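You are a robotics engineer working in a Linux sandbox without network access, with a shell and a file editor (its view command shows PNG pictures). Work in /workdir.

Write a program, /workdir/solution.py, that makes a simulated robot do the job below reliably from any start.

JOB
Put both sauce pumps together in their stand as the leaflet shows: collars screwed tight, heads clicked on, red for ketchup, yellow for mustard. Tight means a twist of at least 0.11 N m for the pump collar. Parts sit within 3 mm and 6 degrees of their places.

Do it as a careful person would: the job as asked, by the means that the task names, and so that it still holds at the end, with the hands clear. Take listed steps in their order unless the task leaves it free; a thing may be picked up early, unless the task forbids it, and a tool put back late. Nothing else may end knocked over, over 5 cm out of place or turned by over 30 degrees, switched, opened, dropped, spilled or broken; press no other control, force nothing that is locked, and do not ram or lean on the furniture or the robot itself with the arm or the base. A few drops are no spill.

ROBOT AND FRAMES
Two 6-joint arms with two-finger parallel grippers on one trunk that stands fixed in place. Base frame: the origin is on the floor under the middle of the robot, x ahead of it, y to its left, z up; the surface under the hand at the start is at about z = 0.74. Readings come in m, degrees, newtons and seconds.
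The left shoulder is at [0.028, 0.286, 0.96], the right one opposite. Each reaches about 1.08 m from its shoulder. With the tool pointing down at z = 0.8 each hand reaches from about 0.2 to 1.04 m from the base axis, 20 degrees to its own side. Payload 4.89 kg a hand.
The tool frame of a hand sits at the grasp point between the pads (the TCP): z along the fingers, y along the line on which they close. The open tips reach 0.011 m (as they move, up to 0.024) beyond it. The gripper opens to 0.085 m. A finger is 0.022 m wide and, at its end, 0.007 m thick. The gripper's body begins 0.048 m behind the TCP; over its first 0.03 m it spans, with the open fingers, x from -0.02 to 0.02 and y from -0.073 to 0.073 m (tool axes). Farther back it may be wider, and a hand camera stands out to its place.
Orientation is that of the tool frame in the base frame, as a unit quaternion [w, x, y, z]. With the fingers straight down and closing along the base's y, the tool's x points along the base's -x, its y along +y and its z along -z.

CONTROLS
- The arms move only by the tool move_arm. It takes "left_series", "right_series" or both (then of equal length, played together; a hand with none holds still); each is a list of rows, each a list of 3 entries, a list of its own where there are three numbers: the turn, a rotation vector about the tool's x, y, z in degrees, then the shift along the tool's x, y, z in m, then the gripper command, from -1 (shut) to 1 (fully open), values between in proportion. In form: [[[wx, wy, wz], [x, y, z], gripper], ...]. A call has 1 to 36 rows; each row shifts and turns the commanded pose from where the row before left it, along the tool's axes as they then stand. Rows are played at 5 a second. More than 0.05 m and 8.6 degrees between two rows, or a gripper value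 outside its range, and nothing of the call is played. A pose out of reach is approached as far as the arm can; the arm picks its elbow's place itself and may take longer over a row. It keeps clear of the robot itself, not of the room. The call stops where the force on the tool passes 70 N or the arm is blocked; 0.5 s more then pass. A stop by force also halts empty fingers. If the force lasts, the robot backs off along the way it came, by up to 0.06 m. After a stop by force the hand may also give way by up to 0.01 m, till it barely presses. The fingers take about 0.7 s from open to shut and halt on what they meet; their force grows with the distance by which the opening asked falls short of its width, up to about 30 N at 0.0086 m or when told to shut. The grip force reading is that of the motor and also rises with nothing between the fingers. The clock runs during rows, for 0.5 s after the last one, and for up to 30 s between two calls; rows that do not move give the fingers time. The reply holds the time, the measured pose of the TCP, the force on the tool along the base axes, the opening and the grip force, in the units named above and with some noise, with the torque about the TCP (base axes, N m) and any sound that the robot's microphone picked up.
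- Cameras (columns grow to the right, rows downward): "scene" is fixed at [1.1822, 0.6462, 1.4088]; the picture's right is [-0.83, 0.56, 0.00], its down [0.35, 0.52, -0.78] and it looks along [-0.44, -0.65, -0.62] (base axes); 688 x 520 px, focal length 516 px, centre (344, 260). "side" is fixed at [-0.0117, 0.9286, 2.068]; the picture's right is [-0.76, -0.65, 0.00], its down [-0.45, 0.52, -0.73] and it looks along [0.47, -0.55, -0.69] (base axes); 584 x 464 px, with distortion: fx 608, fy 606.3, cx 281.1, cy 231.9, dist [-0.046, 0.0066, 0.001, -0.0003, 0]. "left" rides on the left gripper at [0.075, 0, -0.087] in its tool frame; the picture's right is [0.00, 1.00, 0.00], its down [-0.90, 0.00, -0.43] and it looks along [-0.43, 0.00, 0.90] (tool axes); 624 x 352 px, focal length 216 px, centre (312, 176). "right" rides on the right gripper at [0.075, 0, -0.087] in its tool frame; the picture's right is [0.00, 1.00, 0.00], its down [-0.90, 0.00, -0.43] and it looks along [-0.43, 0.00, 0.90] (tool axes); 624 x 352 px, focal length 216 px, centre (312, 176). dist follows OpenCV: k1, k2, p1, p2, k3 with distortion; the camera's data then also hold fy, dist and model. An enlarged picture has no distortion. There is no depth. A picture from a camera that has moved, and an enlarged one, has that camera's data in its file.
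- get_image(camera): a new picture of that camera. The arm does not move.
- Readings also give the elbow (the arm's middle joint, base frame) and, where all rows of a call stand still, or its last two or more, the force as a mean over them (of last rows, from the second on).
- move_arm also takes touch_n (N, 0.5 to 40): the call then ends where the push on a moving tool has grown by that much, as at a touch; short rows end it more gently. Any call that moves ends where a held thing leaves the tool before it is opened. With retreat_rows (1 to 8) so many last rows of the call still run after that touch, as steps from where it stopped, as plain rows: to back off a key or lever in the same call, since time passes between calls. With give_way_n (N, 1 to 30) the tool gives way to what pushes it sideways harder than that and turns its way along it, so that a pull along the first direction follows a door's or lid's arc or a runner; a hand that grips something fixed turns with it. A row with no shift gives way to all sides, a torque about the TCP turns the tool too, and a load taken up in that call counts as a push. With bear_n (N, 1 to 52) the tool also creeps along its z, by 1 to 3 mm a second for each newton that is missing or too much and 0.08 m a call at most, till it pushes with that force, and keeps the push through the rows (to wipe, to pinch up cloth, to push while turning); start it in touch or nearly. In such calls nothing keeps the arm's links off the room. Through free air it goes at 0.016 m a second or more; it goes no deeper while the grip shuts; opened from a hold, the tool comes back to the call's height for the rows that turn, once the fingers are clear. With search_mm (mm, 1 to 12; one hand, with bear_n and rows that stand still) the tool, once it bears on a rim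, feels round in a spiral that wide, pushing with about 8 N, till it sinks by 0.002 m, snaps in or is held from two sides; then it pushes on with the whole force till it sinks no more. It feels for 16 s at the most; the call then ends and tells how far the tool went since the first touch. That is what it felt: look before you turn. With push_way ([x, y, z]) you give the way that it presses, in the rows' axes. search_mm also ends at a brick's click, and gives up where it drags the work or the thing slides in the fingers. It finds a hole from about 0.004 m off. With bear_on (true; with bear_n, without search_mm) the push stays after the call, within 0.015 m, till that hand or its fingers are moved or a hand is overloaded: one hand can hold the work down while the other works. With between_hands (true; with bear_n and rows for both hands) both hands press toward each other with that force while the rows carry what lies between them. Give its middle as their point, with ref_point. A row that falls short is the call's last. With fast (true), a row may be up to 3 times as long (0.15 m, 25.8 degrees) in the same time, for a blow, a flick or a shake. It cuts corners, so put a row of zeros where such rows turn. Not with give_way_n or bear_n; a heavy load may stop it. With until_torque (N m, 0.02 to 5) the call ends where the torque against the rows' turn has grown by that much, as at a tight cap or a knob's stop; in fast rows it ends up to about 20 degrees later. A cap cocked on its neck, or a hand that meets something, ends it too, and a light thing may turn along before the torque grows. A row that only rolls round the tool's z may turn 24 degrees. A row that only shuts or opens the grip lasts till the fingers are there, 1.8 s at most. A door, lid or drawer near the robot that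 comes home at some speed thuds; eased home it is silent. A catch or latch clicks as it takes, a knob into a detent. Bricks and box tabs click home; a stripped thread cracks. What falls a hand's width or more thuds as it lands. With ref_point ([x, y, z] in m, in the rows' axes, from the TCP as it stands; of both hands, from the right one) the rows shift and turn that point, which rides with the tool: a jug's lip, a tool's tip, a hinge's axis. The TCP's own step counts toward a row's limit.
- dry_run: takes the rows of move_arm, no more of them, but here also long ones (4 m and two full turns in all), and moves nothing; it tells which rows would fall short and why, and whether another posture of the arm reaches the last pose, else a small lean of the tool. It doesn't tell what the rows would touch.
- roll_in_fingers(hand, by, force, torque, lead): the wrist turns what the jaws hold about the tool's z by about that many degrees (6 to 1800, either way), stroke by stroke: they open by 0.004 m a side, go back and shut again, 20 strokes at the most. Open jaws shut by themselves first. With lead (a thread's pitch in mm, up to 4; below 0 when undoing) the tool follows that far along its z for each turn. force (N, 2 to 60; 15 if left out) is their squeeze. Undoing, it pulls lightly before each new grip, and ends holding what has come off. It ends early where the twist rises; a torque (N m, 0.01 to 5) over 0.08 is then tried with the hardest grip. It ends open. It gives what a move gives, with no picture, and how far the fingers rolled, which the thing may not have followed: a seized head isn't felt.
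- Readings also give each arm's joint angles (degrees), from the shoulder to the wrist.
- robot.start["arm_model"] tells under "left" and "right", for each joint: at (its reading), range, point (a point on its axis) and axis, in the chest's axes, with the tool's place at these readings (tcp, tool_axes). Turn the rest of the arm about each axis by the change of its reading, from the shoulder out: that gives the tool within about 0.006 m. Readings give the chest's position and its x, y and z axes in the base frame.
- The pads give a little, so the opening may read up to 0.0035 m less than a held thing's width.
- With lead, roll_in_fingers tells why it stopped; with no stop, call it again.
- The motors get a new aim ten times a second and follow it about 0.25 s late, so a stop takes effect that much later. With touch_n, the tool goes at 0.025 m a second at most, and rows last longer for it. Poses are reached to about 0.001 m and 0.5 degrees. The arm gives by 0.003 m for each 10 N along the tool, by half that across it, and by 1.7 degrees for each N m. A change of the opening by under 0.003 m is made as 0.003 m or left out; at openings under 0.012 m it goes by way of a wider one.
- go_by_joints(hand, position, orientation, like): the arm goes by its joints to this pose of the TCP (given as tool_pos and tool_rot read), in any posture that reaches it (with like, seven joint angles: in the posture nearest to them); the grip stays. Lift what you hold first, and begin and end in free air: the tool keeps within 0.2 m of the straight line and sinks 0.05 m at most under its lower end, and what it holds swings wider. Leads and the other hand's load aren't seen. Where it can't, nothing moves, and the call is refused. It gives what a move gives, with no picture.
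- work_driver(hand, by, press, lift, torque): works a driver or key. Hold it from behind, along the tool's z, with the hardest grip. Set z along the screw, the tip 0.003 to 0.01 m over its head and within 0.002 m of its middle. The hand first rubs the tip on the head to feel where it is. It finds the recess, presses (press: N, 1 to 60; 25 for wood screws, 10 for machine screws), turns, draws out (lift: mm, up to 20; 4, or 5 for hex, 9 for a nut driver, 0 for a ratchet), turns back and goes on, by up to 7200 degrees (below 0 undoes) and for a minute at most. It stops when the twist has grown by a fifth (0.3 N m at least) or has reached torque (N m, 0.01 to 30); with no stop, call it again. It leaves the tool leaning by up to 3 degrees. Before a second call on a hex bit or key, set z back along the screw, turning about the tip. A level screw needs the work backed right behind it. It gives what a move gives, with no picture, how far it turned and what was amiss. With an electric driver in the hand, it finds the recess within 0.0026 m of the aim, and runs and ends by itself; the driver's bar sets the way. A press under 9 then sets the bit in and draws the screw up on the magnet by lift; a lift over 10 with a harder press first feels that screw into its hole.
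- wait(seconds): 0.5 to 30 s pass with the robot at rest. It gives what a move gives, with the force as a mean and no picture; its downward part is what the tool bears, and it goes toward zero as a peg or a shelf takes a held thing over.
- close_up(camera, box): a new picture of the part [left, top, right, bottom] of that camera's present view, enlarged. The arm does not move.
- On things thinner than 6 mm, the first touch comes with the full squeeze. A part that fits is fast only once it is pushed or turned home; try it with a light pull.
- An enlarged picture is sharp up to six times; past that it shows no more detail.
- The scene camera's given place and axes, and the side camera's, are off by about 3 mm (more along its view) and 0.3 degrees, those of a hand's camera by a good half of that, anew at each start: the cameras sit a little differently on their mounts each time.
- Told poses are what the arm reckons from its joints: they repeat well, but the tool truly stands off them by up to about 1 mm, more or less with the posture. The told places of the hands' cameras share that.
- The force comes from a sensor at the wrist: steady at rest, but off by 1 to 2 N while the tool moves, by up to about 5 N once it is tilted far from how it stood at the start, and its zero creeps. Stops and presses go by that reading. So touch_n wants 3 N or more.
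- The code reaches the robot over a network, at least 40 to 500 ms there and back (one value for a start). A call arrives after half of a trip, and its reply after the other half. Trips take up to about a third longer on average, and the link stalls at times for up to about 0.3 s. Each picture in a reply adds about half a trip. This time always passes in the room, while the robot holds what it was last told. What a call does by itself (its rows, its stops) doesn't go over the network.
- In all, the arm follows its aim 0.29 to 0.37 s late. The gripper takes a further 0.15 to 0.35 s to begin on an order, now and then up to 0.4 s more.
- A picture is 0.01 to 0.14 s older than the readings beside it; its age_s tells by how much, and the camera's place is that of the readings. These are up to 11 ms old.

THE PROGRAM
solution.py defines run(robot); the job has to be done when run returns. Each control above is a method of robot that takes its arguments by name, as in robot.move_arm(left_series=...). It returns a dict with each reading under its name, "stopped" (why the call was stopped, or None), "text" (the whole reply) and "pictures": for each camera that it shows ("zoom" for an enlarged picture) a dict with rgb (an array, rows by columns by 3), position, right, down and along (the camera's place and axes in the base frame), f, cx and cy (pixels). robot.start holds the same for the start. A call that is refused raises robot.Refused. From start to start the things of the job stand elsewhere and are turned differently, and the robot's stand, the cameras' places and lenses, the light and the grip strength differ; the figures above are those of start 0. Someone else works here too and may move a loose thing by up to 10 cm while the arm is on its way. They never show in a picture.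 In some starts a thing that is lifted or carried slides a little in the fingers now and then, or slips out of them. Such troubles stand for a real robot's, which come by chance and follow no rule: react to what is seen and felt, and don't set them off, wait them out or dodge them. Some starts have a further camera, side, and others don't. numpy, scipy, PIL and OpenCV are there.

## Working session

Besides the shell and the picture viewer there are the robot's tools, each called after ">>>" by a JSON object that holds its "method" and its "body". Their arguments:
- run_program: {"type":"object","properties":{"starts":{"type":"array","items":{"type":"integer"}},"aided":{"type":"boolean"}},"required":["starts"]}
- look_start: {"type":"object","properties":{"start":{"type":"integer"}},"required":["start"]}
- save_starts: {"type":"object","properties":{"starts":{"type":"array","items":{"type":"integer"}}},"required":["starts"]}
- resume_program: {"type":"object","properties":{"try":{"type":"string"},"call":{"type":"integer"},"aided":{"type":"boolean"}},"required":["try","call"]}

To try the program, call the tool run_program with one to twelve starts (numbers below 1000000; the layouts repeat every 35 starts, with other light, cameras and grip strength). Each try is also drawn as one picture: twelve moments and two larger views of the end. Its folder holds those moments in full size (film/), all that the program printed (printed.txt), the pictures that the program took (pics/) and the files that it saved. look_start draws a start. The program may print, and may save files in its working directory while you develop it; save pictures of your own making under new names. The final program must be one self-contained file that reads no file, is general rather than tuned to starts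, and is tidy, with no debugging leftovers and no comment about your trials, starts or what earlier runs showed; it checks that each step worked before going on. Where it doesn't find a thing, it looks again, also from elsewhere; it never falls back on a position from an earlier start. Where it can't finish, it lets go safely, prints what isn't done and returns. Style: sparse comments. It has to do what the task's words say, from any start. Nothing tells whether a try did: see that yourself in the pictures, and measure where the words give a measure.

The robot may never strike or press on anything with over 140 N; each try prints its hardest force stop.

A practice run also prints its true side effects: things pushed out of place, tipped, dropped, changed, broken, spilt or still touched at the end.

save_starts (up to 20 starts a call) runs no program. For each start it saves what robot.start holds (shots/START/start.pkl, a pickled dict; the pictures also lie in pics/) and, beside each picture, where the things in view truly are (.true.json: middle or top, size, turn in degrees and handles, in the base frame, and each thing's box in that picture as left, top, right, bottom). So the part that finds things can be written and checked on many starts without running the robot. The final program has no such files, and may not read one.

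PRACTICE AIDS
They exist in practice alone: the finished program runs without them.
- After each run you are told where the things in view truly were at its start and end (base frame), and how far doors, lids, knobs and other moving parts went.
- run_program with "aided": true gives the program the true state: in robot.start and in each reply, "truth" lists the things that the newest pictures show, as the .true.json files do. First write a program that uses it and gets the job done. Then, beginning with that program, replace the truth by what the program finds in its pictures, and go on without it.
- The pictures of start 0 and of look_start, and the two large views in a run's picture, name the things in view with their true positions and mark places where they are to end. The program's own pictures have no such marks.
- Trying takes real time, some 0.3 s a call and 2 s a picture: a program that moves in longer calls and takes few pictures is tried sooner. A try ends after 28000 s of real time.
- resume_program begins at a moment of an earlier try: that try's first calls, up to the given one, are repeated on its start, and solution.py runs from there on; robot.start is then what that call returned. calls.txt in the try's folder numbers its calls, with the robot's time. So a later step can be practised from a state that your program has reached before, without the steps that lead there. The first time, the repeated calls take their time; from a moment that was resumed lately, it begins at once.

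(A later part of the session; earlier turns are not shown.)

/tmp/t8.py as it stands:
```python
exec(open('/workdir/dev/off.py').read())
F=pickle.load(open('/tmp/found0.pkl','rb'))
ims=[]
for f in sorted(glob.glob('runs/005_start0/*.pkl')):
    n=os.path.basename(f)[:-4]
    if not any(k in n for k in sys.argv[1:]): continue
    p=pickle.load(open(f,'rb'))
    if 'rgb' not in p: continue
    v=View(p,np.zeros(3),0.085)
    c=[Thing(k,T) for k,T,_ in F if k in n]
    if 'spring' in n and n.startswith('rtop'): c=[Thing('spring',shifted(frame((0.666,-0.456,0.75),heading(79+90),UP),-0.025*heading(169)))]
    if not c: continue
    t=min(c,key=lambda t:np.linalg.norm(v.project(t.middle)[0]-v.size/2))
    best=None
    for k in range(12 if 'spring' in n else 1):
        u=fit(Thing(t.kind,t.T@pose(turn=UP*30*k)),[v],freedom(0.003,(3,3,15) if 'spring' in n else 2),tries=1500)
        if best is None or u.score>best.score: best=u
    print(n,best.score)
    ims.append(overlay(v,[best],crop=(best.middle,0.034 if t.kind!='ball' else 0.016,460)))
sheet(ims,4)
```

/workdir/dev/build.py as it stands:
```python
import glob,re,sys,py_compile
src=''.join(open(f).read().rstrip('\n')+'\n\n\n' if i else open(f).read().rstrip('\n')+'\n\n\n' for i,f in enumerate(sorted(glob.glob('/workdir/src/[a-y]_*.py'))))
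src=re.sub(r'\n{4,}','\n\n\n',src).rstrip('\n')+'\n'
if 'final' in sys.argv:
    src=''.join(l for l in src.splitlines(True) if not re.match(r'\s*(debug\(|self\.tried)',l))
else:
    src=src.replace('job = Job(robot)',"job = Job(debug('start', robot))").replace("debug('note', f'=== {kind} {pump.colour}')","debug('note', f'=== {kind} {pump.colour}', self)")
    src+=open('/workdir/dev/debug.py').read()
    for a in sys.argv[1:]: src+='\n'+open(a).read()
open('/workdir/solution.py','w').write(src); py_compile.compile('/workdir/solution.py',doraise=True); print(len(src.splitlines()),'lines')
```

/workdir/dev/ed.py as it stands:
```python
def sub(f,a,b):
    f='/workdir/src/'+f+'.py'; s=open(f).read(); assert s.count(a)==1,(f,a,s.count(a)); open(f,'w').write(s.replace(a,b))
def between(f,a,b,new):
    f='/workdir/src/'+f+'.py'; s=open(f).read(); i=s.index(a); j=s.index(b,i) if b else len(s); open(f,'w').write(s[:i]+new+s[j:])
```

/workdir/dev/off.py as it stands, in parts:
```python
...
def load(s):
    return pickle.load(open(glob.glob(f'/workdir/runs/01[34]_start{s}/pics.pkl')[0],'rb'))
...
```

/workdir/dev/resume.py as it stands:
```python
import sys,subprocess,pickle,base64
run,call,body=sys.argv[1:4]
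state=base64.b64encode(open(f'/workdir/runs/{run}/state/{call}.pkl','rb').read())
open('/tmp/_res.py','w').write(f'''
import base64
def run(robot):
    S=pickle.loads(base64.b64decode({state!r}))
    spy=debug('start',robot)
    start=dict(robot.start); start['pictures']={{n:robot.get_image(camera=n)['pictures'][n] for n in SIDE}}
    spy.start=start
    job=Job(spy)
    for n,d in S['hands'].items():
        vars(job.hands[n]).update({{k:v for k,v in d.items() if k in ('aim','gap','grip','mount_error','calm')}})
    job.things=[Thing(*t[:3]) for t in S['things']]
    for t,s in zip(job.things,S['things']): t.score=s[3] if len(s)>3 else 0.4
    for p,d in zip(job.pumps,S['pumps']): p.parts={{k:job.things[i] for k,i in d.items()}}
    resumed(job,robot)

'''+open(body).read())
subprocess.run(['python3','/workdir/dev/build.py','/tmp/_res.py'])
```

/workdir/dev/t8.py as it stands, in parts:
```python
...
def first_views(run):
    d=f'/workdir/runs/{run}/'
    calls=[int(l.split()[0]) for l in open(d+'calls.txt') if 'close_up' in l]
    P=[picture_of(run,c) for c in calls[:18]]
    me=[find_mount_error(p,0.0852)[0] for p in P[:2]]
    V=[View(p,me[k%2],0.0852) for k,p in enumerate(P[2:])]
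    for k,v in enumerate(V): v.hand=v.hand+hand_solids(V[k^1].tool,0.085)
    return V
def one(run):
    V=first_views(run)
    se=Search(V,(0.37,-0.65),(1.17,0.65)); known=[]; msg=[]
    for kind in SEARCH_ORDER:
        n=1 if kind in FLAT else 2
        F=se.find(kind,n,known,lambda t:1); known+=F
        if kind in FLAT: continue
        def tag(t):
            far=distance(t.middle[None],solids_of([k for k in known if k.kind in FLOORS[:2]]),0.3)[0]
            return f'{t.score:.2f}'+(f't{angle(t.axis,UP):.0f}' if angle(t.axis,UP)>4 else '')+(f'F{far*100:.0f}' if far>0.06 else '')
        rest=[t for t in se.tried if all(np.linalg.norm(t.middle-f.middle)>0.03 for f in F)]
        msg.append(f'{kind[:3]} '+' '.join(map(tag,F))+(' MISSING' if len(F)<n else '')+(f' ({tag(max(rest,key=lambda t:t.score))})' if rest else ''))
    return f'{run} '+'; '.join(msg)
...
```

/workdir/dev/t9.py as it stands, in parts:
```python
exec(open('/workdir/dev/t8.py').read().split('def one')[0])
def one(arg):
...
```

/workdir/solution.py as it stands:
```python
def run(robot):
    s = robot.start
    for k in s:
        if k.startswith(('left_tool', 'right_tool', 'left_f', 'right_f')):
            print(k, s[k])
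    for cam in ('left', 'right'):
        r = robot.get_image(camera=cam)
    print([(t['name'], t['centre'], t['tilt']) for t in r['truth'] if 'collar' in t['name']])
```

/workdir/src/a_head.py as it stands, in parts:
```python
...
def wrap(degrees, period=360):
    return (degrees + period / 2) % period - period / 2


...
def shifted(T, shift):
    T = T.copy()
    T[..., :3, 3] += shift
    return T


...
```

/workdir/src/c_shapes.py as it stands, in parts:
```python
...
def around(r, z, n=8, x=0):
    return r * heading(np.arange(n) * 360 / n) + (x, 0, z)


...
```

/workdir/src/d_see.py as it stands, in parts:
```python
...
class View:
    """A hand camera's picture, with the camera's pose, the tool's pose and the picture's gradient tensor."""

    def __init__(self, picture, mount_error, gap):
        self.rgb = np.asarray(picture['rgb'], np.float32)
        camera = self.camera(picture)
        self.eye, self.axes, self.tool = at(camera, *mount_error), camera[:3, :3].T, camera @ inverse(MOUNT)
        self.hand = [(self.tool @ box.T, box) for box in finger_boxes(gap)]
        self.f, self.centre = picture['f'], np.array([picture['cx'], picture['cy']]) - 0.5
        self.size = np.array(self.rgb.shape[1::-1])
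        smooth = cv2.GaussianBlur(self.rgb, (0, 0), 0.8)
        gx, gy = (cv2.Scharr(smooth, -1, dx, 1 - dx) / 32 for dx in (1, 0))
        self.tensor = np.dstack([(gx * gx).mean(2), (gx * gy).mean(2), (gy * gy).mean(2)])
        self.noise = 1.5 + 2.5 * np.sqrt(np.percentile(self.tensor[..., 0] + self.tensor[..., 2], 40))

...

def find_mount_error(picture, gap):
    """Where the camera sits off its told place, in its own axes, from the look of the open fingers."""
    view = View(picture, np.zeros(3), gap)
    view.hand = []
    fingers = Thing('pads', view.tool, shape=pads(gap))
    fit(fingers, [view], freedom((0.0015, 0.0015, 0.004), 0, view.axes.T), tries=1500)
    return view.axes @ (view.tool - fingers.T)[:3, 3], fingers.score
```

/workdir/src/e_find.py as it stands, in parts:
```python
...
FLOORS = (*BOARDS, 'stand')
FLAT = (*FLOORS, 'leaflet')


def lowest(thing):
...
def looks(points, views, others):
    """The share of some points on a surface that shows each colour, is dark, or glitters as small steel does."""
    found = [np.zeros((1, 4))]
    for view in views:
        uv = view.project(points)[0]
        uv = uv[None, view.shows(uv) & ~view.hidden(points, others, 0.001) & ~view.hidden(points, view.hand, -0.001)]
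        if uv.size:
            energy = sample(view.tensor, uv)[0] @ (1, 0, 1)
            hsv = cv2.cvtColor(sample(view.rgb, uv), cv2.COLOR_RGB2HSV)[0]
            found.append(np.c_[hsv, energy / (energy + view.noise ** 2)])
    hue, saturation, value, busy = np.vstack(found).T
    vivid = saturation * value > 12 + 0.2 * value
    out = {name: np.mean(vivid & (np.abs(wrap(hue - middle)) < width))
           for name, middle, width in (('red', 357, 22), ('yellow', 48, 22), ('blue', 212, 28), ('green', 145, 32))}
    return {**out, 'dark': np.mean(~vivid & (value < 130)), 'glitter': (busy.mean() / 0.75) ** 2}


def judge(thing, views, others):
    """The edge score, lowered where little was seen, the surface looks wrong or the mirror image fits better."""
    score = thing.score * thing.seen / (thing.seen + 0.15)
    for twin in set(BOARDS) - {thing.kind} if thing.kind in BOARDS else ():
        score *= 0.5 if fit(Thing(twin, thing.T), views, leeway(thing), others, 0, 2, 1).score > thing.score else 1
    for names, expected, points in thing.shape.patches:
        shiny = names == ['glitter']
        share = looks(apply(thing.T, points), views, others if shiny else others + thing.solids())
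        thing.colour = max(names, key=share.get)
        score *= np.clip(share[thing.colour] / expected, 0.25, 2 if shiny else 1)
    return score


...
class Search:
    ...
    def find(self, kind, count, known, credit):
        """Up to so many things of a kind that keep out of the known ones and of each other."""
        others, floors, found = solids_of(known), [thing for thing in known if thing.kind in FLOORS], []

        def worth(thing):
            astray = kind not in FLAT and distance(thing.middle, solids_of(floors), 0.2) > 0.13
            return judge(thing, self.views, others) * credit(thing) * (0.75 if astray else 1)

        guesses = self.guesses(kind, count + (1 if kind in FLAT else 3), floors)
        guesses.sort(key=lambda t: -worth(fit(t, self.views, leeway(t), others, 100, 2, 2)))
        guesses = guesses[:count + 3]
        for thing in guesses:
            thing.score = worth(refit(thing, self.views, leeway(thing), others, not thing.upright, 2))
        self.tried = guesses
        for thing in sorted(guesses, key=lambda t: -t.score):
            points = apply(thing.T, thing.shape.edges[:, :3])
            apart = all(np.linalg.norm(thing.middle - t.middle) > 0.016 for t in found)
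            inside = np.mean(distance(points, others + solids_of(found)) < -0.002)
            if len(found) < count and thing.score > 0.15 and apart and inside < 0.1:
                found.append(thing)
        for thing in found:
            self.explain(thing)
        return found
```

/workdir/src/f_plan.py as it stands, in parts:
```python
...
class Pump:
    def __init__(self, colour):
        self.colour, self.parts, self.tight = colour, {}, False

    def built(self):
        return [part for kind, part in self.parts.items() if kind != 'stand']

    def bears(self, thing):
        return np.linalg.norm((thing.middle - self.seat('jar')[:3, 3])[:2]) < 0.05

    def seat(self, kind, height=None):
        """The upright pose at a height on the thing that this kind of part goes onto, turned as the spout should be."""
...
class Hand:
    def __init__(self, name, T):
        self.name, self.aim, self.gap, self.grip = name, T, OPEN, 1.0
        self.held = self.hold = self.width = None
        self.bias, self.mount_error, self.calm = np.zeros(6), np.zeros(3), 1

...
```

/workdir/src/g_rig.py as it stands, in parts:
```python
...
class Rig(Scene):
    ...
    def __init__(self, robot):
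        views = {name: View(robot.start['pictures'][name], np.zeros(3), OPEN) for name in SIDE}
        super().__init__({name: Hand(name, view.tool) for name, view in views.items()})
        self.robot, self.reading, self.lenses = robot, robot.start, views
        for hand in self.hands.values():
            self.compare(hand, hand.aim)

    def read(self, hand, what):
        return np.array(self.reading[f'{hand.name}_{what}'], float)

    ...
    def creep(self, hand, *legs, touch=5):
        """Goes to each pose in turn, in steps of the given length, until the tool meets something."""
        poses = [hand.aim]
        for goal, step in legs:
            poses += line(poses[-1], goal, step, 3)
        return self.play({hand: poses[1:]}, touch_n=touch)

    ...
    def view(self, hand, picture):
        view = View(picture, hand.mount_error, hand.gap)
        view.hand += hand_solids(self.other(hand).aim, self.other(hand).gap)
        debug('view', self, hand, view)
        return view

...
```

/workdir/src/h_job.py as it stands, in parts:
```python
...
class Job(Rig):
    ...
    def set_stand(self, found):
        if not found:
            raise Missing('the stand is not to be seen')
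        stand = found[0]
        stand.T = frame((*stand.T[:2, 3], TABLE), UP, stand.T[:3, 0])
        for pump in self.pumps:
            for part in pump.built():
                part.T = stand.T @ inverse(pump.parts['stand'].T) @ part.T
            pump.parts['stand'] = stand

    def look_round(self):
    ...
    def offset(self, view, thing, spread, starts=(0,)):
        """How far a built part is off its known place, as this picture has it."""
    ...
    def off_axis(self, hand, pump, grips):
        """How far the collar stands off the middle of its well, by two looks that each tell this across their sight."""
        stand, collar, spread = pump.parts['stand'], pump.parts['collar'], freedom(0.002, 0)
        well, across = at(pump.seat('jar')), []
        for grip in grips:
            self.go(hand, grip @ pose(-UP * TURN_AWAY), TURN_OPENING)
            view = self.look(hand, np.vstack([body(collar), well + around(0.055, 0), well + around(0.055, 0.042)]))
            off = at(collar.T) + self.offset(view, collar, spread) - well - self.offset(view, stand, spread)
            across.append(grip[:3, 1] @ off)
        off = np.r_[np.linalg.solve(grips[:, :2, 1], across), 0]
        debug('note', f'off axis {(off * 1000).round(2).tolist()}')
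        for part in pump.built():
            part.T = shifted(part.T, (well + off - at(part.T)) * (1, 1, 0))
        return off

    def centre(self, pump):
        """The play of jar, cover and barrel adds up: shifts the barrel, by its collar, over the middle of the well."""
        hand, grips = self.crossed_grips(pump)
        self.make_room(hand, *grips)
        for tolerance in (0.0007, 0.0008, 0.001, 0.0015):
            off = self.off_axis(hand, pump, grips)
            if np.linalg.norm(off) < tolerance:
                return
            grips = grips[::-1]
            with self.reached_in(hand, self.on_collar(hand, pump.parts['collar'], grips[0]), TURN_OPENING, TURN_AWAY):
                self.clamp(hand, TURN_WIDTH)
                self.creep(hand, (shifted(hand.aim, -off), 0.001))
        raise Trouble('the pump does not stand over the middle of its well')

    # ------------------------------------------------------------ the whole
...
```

```bash
cd /workdir && cat > /tmp/e4.py <<'EOF'
exec(open('/workdir/dev/ed.py').read())
sub('d_see','''    def __init__(self, picture, mount_error, gap):
        self.rgb = np.asarray(picture['rgb'], np.float32)
''','''    def __init__(self, picture, mount_error, gap, cast=1):
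        self.rgb = np.float32(np.asarray(picture['rgb']) / cast)
''')
sub('d_see','''def find_mount_error(''','''def colour_cast(view):
    """What the camera makes of grey, from a picture that is mostly of the steel table."""
    pixels = view.rgb[(view.rgb.mean(2) > 0.5 * np.median(view.rgb)) & (view.rgb.max(2) < 245)] + 1
    return np.median(pixels / pixels.mean(1, keepdims=True), 0)


def find_mount_error(''')
sub('f_plan','''    def __init__(self, name, T):
        self.name, self.aim, self.gap, self.grip = name, T, OPEN, 1.0
''','''    def __init__(self, name, T, cast=1):
        self.name, self.aim, self.cast, self.gap, self.grip = name, T, cast, OPEN, 1.0
''')
sub('g_rig',"Hand(name, view.tool) for","Hand(name, view.tool, colour_cast(view)) for")
sub('g_rig',"View(picture, hand.mount_error, hand.gap)","View(picture, hand.mount_error, hand.gap, hand.cast)")
between('e_find',"    vivid = saturation * value","\n\ndef judge",'''    tint = saturation - 12 / np.maximum(value, 1)
    out = {name: np.mean((tint > least) & (np.abs(wrap(hue - middle)) < width))
           for name, (middle, width, least) in COLOURS.items()}
    return {**out, 'dark': np.mean((tint < 0.2) & (value < 130)), 'glitter': (busy.mean() / 0.75) ** 2}
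''')
sub('e_find',"""FLAT = (*FLOORS, 'leaflet')
""","""FLAT = (*FLOORS, 'leaflet')
COLOURS = {'red': (357, 22, 0.2), 'yellow': (48, 22, 0.2), 'blue': (212, 28, 0.15), 'green': (150, 32, 0.08)}
""")
sub('e_find',"> 0.016 for t in found)","> 0.016 for t in found + floors * (kind in FLOORS))")
sub('h_job','''        well, across = at(pump.seat('jar')), []
''','''        well, starts, across = at(pump.seat('jar')), [0, *around(0.004, 0, 6)], []
''')
sub('h_job',"self.offset(view, collar, spread) - well","self.offset(view, collar, spread, starts) - well")
sub('h_job','''        for part in pump.built():
            part.T = shifted(part.T, (well + off - at(part.T)) * (1, 1, 0))
        return off
''','''        pump.stand_over(well + off)
        return off
''')
sub('h_job','''                self.creep(hand, (shifted(hand.aim, -off), 0.001))
''','''                self.creep(hand, (shifted(hand.aim, -off), 0.001))
                pump.stand_over(at(pump.seat('jar')))
''')
sub('f_plan','''    def bears(self, thing):''','''    def stand_over(self, point):
        for part in self.built():
            part.T = shifted(part.T, (point - at(part.T)) * (1, 1, 0))

    def bears(self, thing):''')
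EOF
python3 /tmp/e4.py; sed -i "s/'mount_error','calm')/'mount_error','calm','cast')/" dev/resume.py
python3 - <<'EOF'
s=open('/workdir/dev/t8.py').read()
s=s.replace("V=[View(p,me[k%2],0.0852)","cast=[colour_cast(View({**json.load(open(d+f'pics/000_{n}.json')),'rgb':np.array(Image.open(d+f'pics/000_{n}.png').convert('RGB'))},np.zeros(3),0.085)) for n in SIDE]\n    V=[View(p,me[k%2],0.0852,cast[k%2])")
s=s.replace("        if kind in FLAT: continue\n","        if kind in FLAT: msg.append(f'{kind[:3]} '+' '.join(f'{t.score:.2f}' for t in F)); continue\n")
open('/workdir/dev/t8.py','w').write(s)
EOF
export OMP_NUM_THREADS=1; python3 dev/t8.py 043_start136 024_start34 024_start27 036_start22 038_start76 036_start10 038_start73 041_start84 043_start115 043_start135 036_start21 036_start28
```

```text
043_start136 lef 0.49; rig 0.45; sta 0.38; lea 0.46; jar 0.57t11 0.57t10 (0.39t92F10); cov 0.57 0.43; hea 0.57 0.47; bar 0.46t86 0.39 (0.30t93F9); col 0.37t16 0.36 (0.23t91F10); plu 0.45 0.38 (0.27t95); spr 0.35 0.31 (0.09); bal 0.54 0.46 (0.03F24)
024_start34 lef 0.45; rig 0.51; sta 0.42; lea 0.44; jar 0.60 0.49; cov 0.51 0.43; hea 0.68 0.48; bar 0.43 0.34t88 (0.30t87F8); col 0.43 0.40 (0.18t91F7); plu 0.40 0.39 (0.21); spr 0.39 0.31t90 (0.13); bal 0.52 0.44 (0.03F25)
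024_start27 lef 0.43; rig 0.48; sta 0.39; lea 0.48; jar 0.62t9 0.58 (0.35t92); cov 0.57 0.49; hea 0.64 0.51; bar 0.42 0.38 (0.28t97F10); col 0.43 0.39t23 (0.21t89F9); plu 0.50t95 0.40; spr 0.39t94 0.39 (0.16t95F11); bal 0.53 0.42 (0.02F30)
036_start22 lef 0.45; rig 0.46; sta 0.36; lea 0.41; jar 0.58t10 0.58t10 (0.29t90F22); cov 0.48 0.48; hea 0.51t21 0.35t21; bar 0.47t84 0.42; col 0.42 0.39 (0.18); plu 0.46 0.41 (0.21); spr 0.30 0.26 (0.10); bal 0.46 0.46 (0.03F8)
038_start76 lef 0.43; rig 0.44; sta 0.36; lea 0.42; jar 0.69t8 0.51t8 (0.32t91F9); cov 0.50 0.47; hea 0.64 0.27; bar 0.40 0.38 (0.40t86F11); col 0.44 0.42 (0.23t88F11); plu 0.40 0.39 (0.28t97); spr 0.27t91 0.24 (0.10); bal 0.47 0.42 (0.03F22)
036_start10 lef 0.40; rig 0.53; sta 0.37; lea 0.39; jar 0.60 0.41t10 (0.32t89F8); cov 0.51 0.43; hea 0.67 0.33; bar 0.51 0.30 (0.27t88F11); col 0.39 0.29 (0.16); plu 0.40 0.34 (0.27t95); spr 0.30 0.25 (0.08); bal 0.32 0.31 (0.04F22)
038_start73 lef 0.30; rig 0.52; sta 0.38; lea 0.45; jar 0.61t9 0.52t10 (0.30t87); cov 0.54 0.43; hea 0.64t22 0.33; bar 0.59t86F6 0.34; col 0.42 0.36 (0.26t93F6); plu 0.48t94F6 0.36 (0.35t91F9); spr 0.37 0.29t90 (0.10); bal 0.73 0.41 (0.03F6)
041_start84 lef 0.47; rig 0.43; sta 0.40; lea 0.45; jar 0.51 0.47; cov 0.54 0.37; hea 0.52 0.47t18; bar 0.38 0.37 (0.23t92); col 0.33t18 0.32 (0.23t91F12); plu 0.47 0.38 (0.20t95); spr 0.29 0.21t86 (0.09); bal 0.45 0.38 (0.03F30)
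043_start115 lef 0.42; rig 0.43; sta 0.32; lea 0.35; jar 0.55t10 0.42 (0.28t87F8); cov 0.54 0.43; hea 0.53 0.40t21; bar 0.46 0.35 (0.23t89F8); col 0.36 0.35 (0.20t92F7); plu 0.35 0.31 (0.23t94); spr 0.31 0.23 (0.07); bal 0.43 0.33 (0.05F23)
043_start135 lef 0.43; rig 0.41; sta 0.37; lea 0.42; jar 0.56 0.55; cov 0.57 0.46; hea 0.54 0.45; bar 0.45 0.40 (0.23t88F11); col 0.41 0.37t20 (0.27t94F6); plu 0.55t95F7 0.30t89; spr 0.36 0.23 (0.09); bal 0.53 0.42 (0.04F20)
036_start21 lef 0.44; rig 0.49; sta 0.41; lea 0.43; jar 0.63t10 0.60t8 (0.37t91F15); cov 0.58 0.49; hea 0.66 0.47; bar 0.50t86 0.40 (0.28t91F6); col 0.37t19 0.37t20 (0.22t86); plu 0.46 0.39 (0.32t95); spr 0.64t90 0.24 (0.08); bal 0.43 0.40 (0.03F25)
036_start28 lef 0.42; rig 0.51; sta 0.38; lea 0.48; jar 0.68t9 0.51; cov 0.47 0.43; hea 0.67 0.48; bar 0.44t84F7 0.38 (0.24t85); col 0.41 0.36 (0.27t91); plu 0.52 0.42 (0.21t96); spr 0.35t89 0.34 (0.13); bal 0.58 0.38 (0.03F22)
```

```bash
cd /workdir; ls; ls runs | tail -5; wc -l src/*.py; python3 dev/build.py; head -c 600 solution.py
```

```text
__pycache__
bak
dev
pics
runs
shots
solution.py
src
start0
tr.py
043_start135
043_start136
043_start137
044_start115
045_start115
   113 src/a_head.py
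    58 src/b_arm.py
   262 src/c_shapes.py
   175 src/d_see.py
   228 src/e_find.py
   528 src/f_plan.py
   176 src/g_rig.py
   609 src/h_job.py
  2149 total
2247 lines
"""Assembles two sauce pumps in their stand, using the hand cameras and the wrist force sensors."""
from collections import namedtuple
from contextlib import contextmanager, suppress
from functools import lru_cache
from itertools import cycle, product

import cv2
import numpy as np
from scipy.spatial.transform import Rotation

MM = 0.001
TABLE = 0.74
OPEN = 0.085
EX, EY, UP = np.eye(3)
SIDE = {'left': 1, 'right': -1}
OTHER = {'left': 'right', 'right': 'left'}


class Trouble(Exception):
    """A step did not work."""


class Missing(Trouble):
    """A thing is not where it was thought to be.""
```

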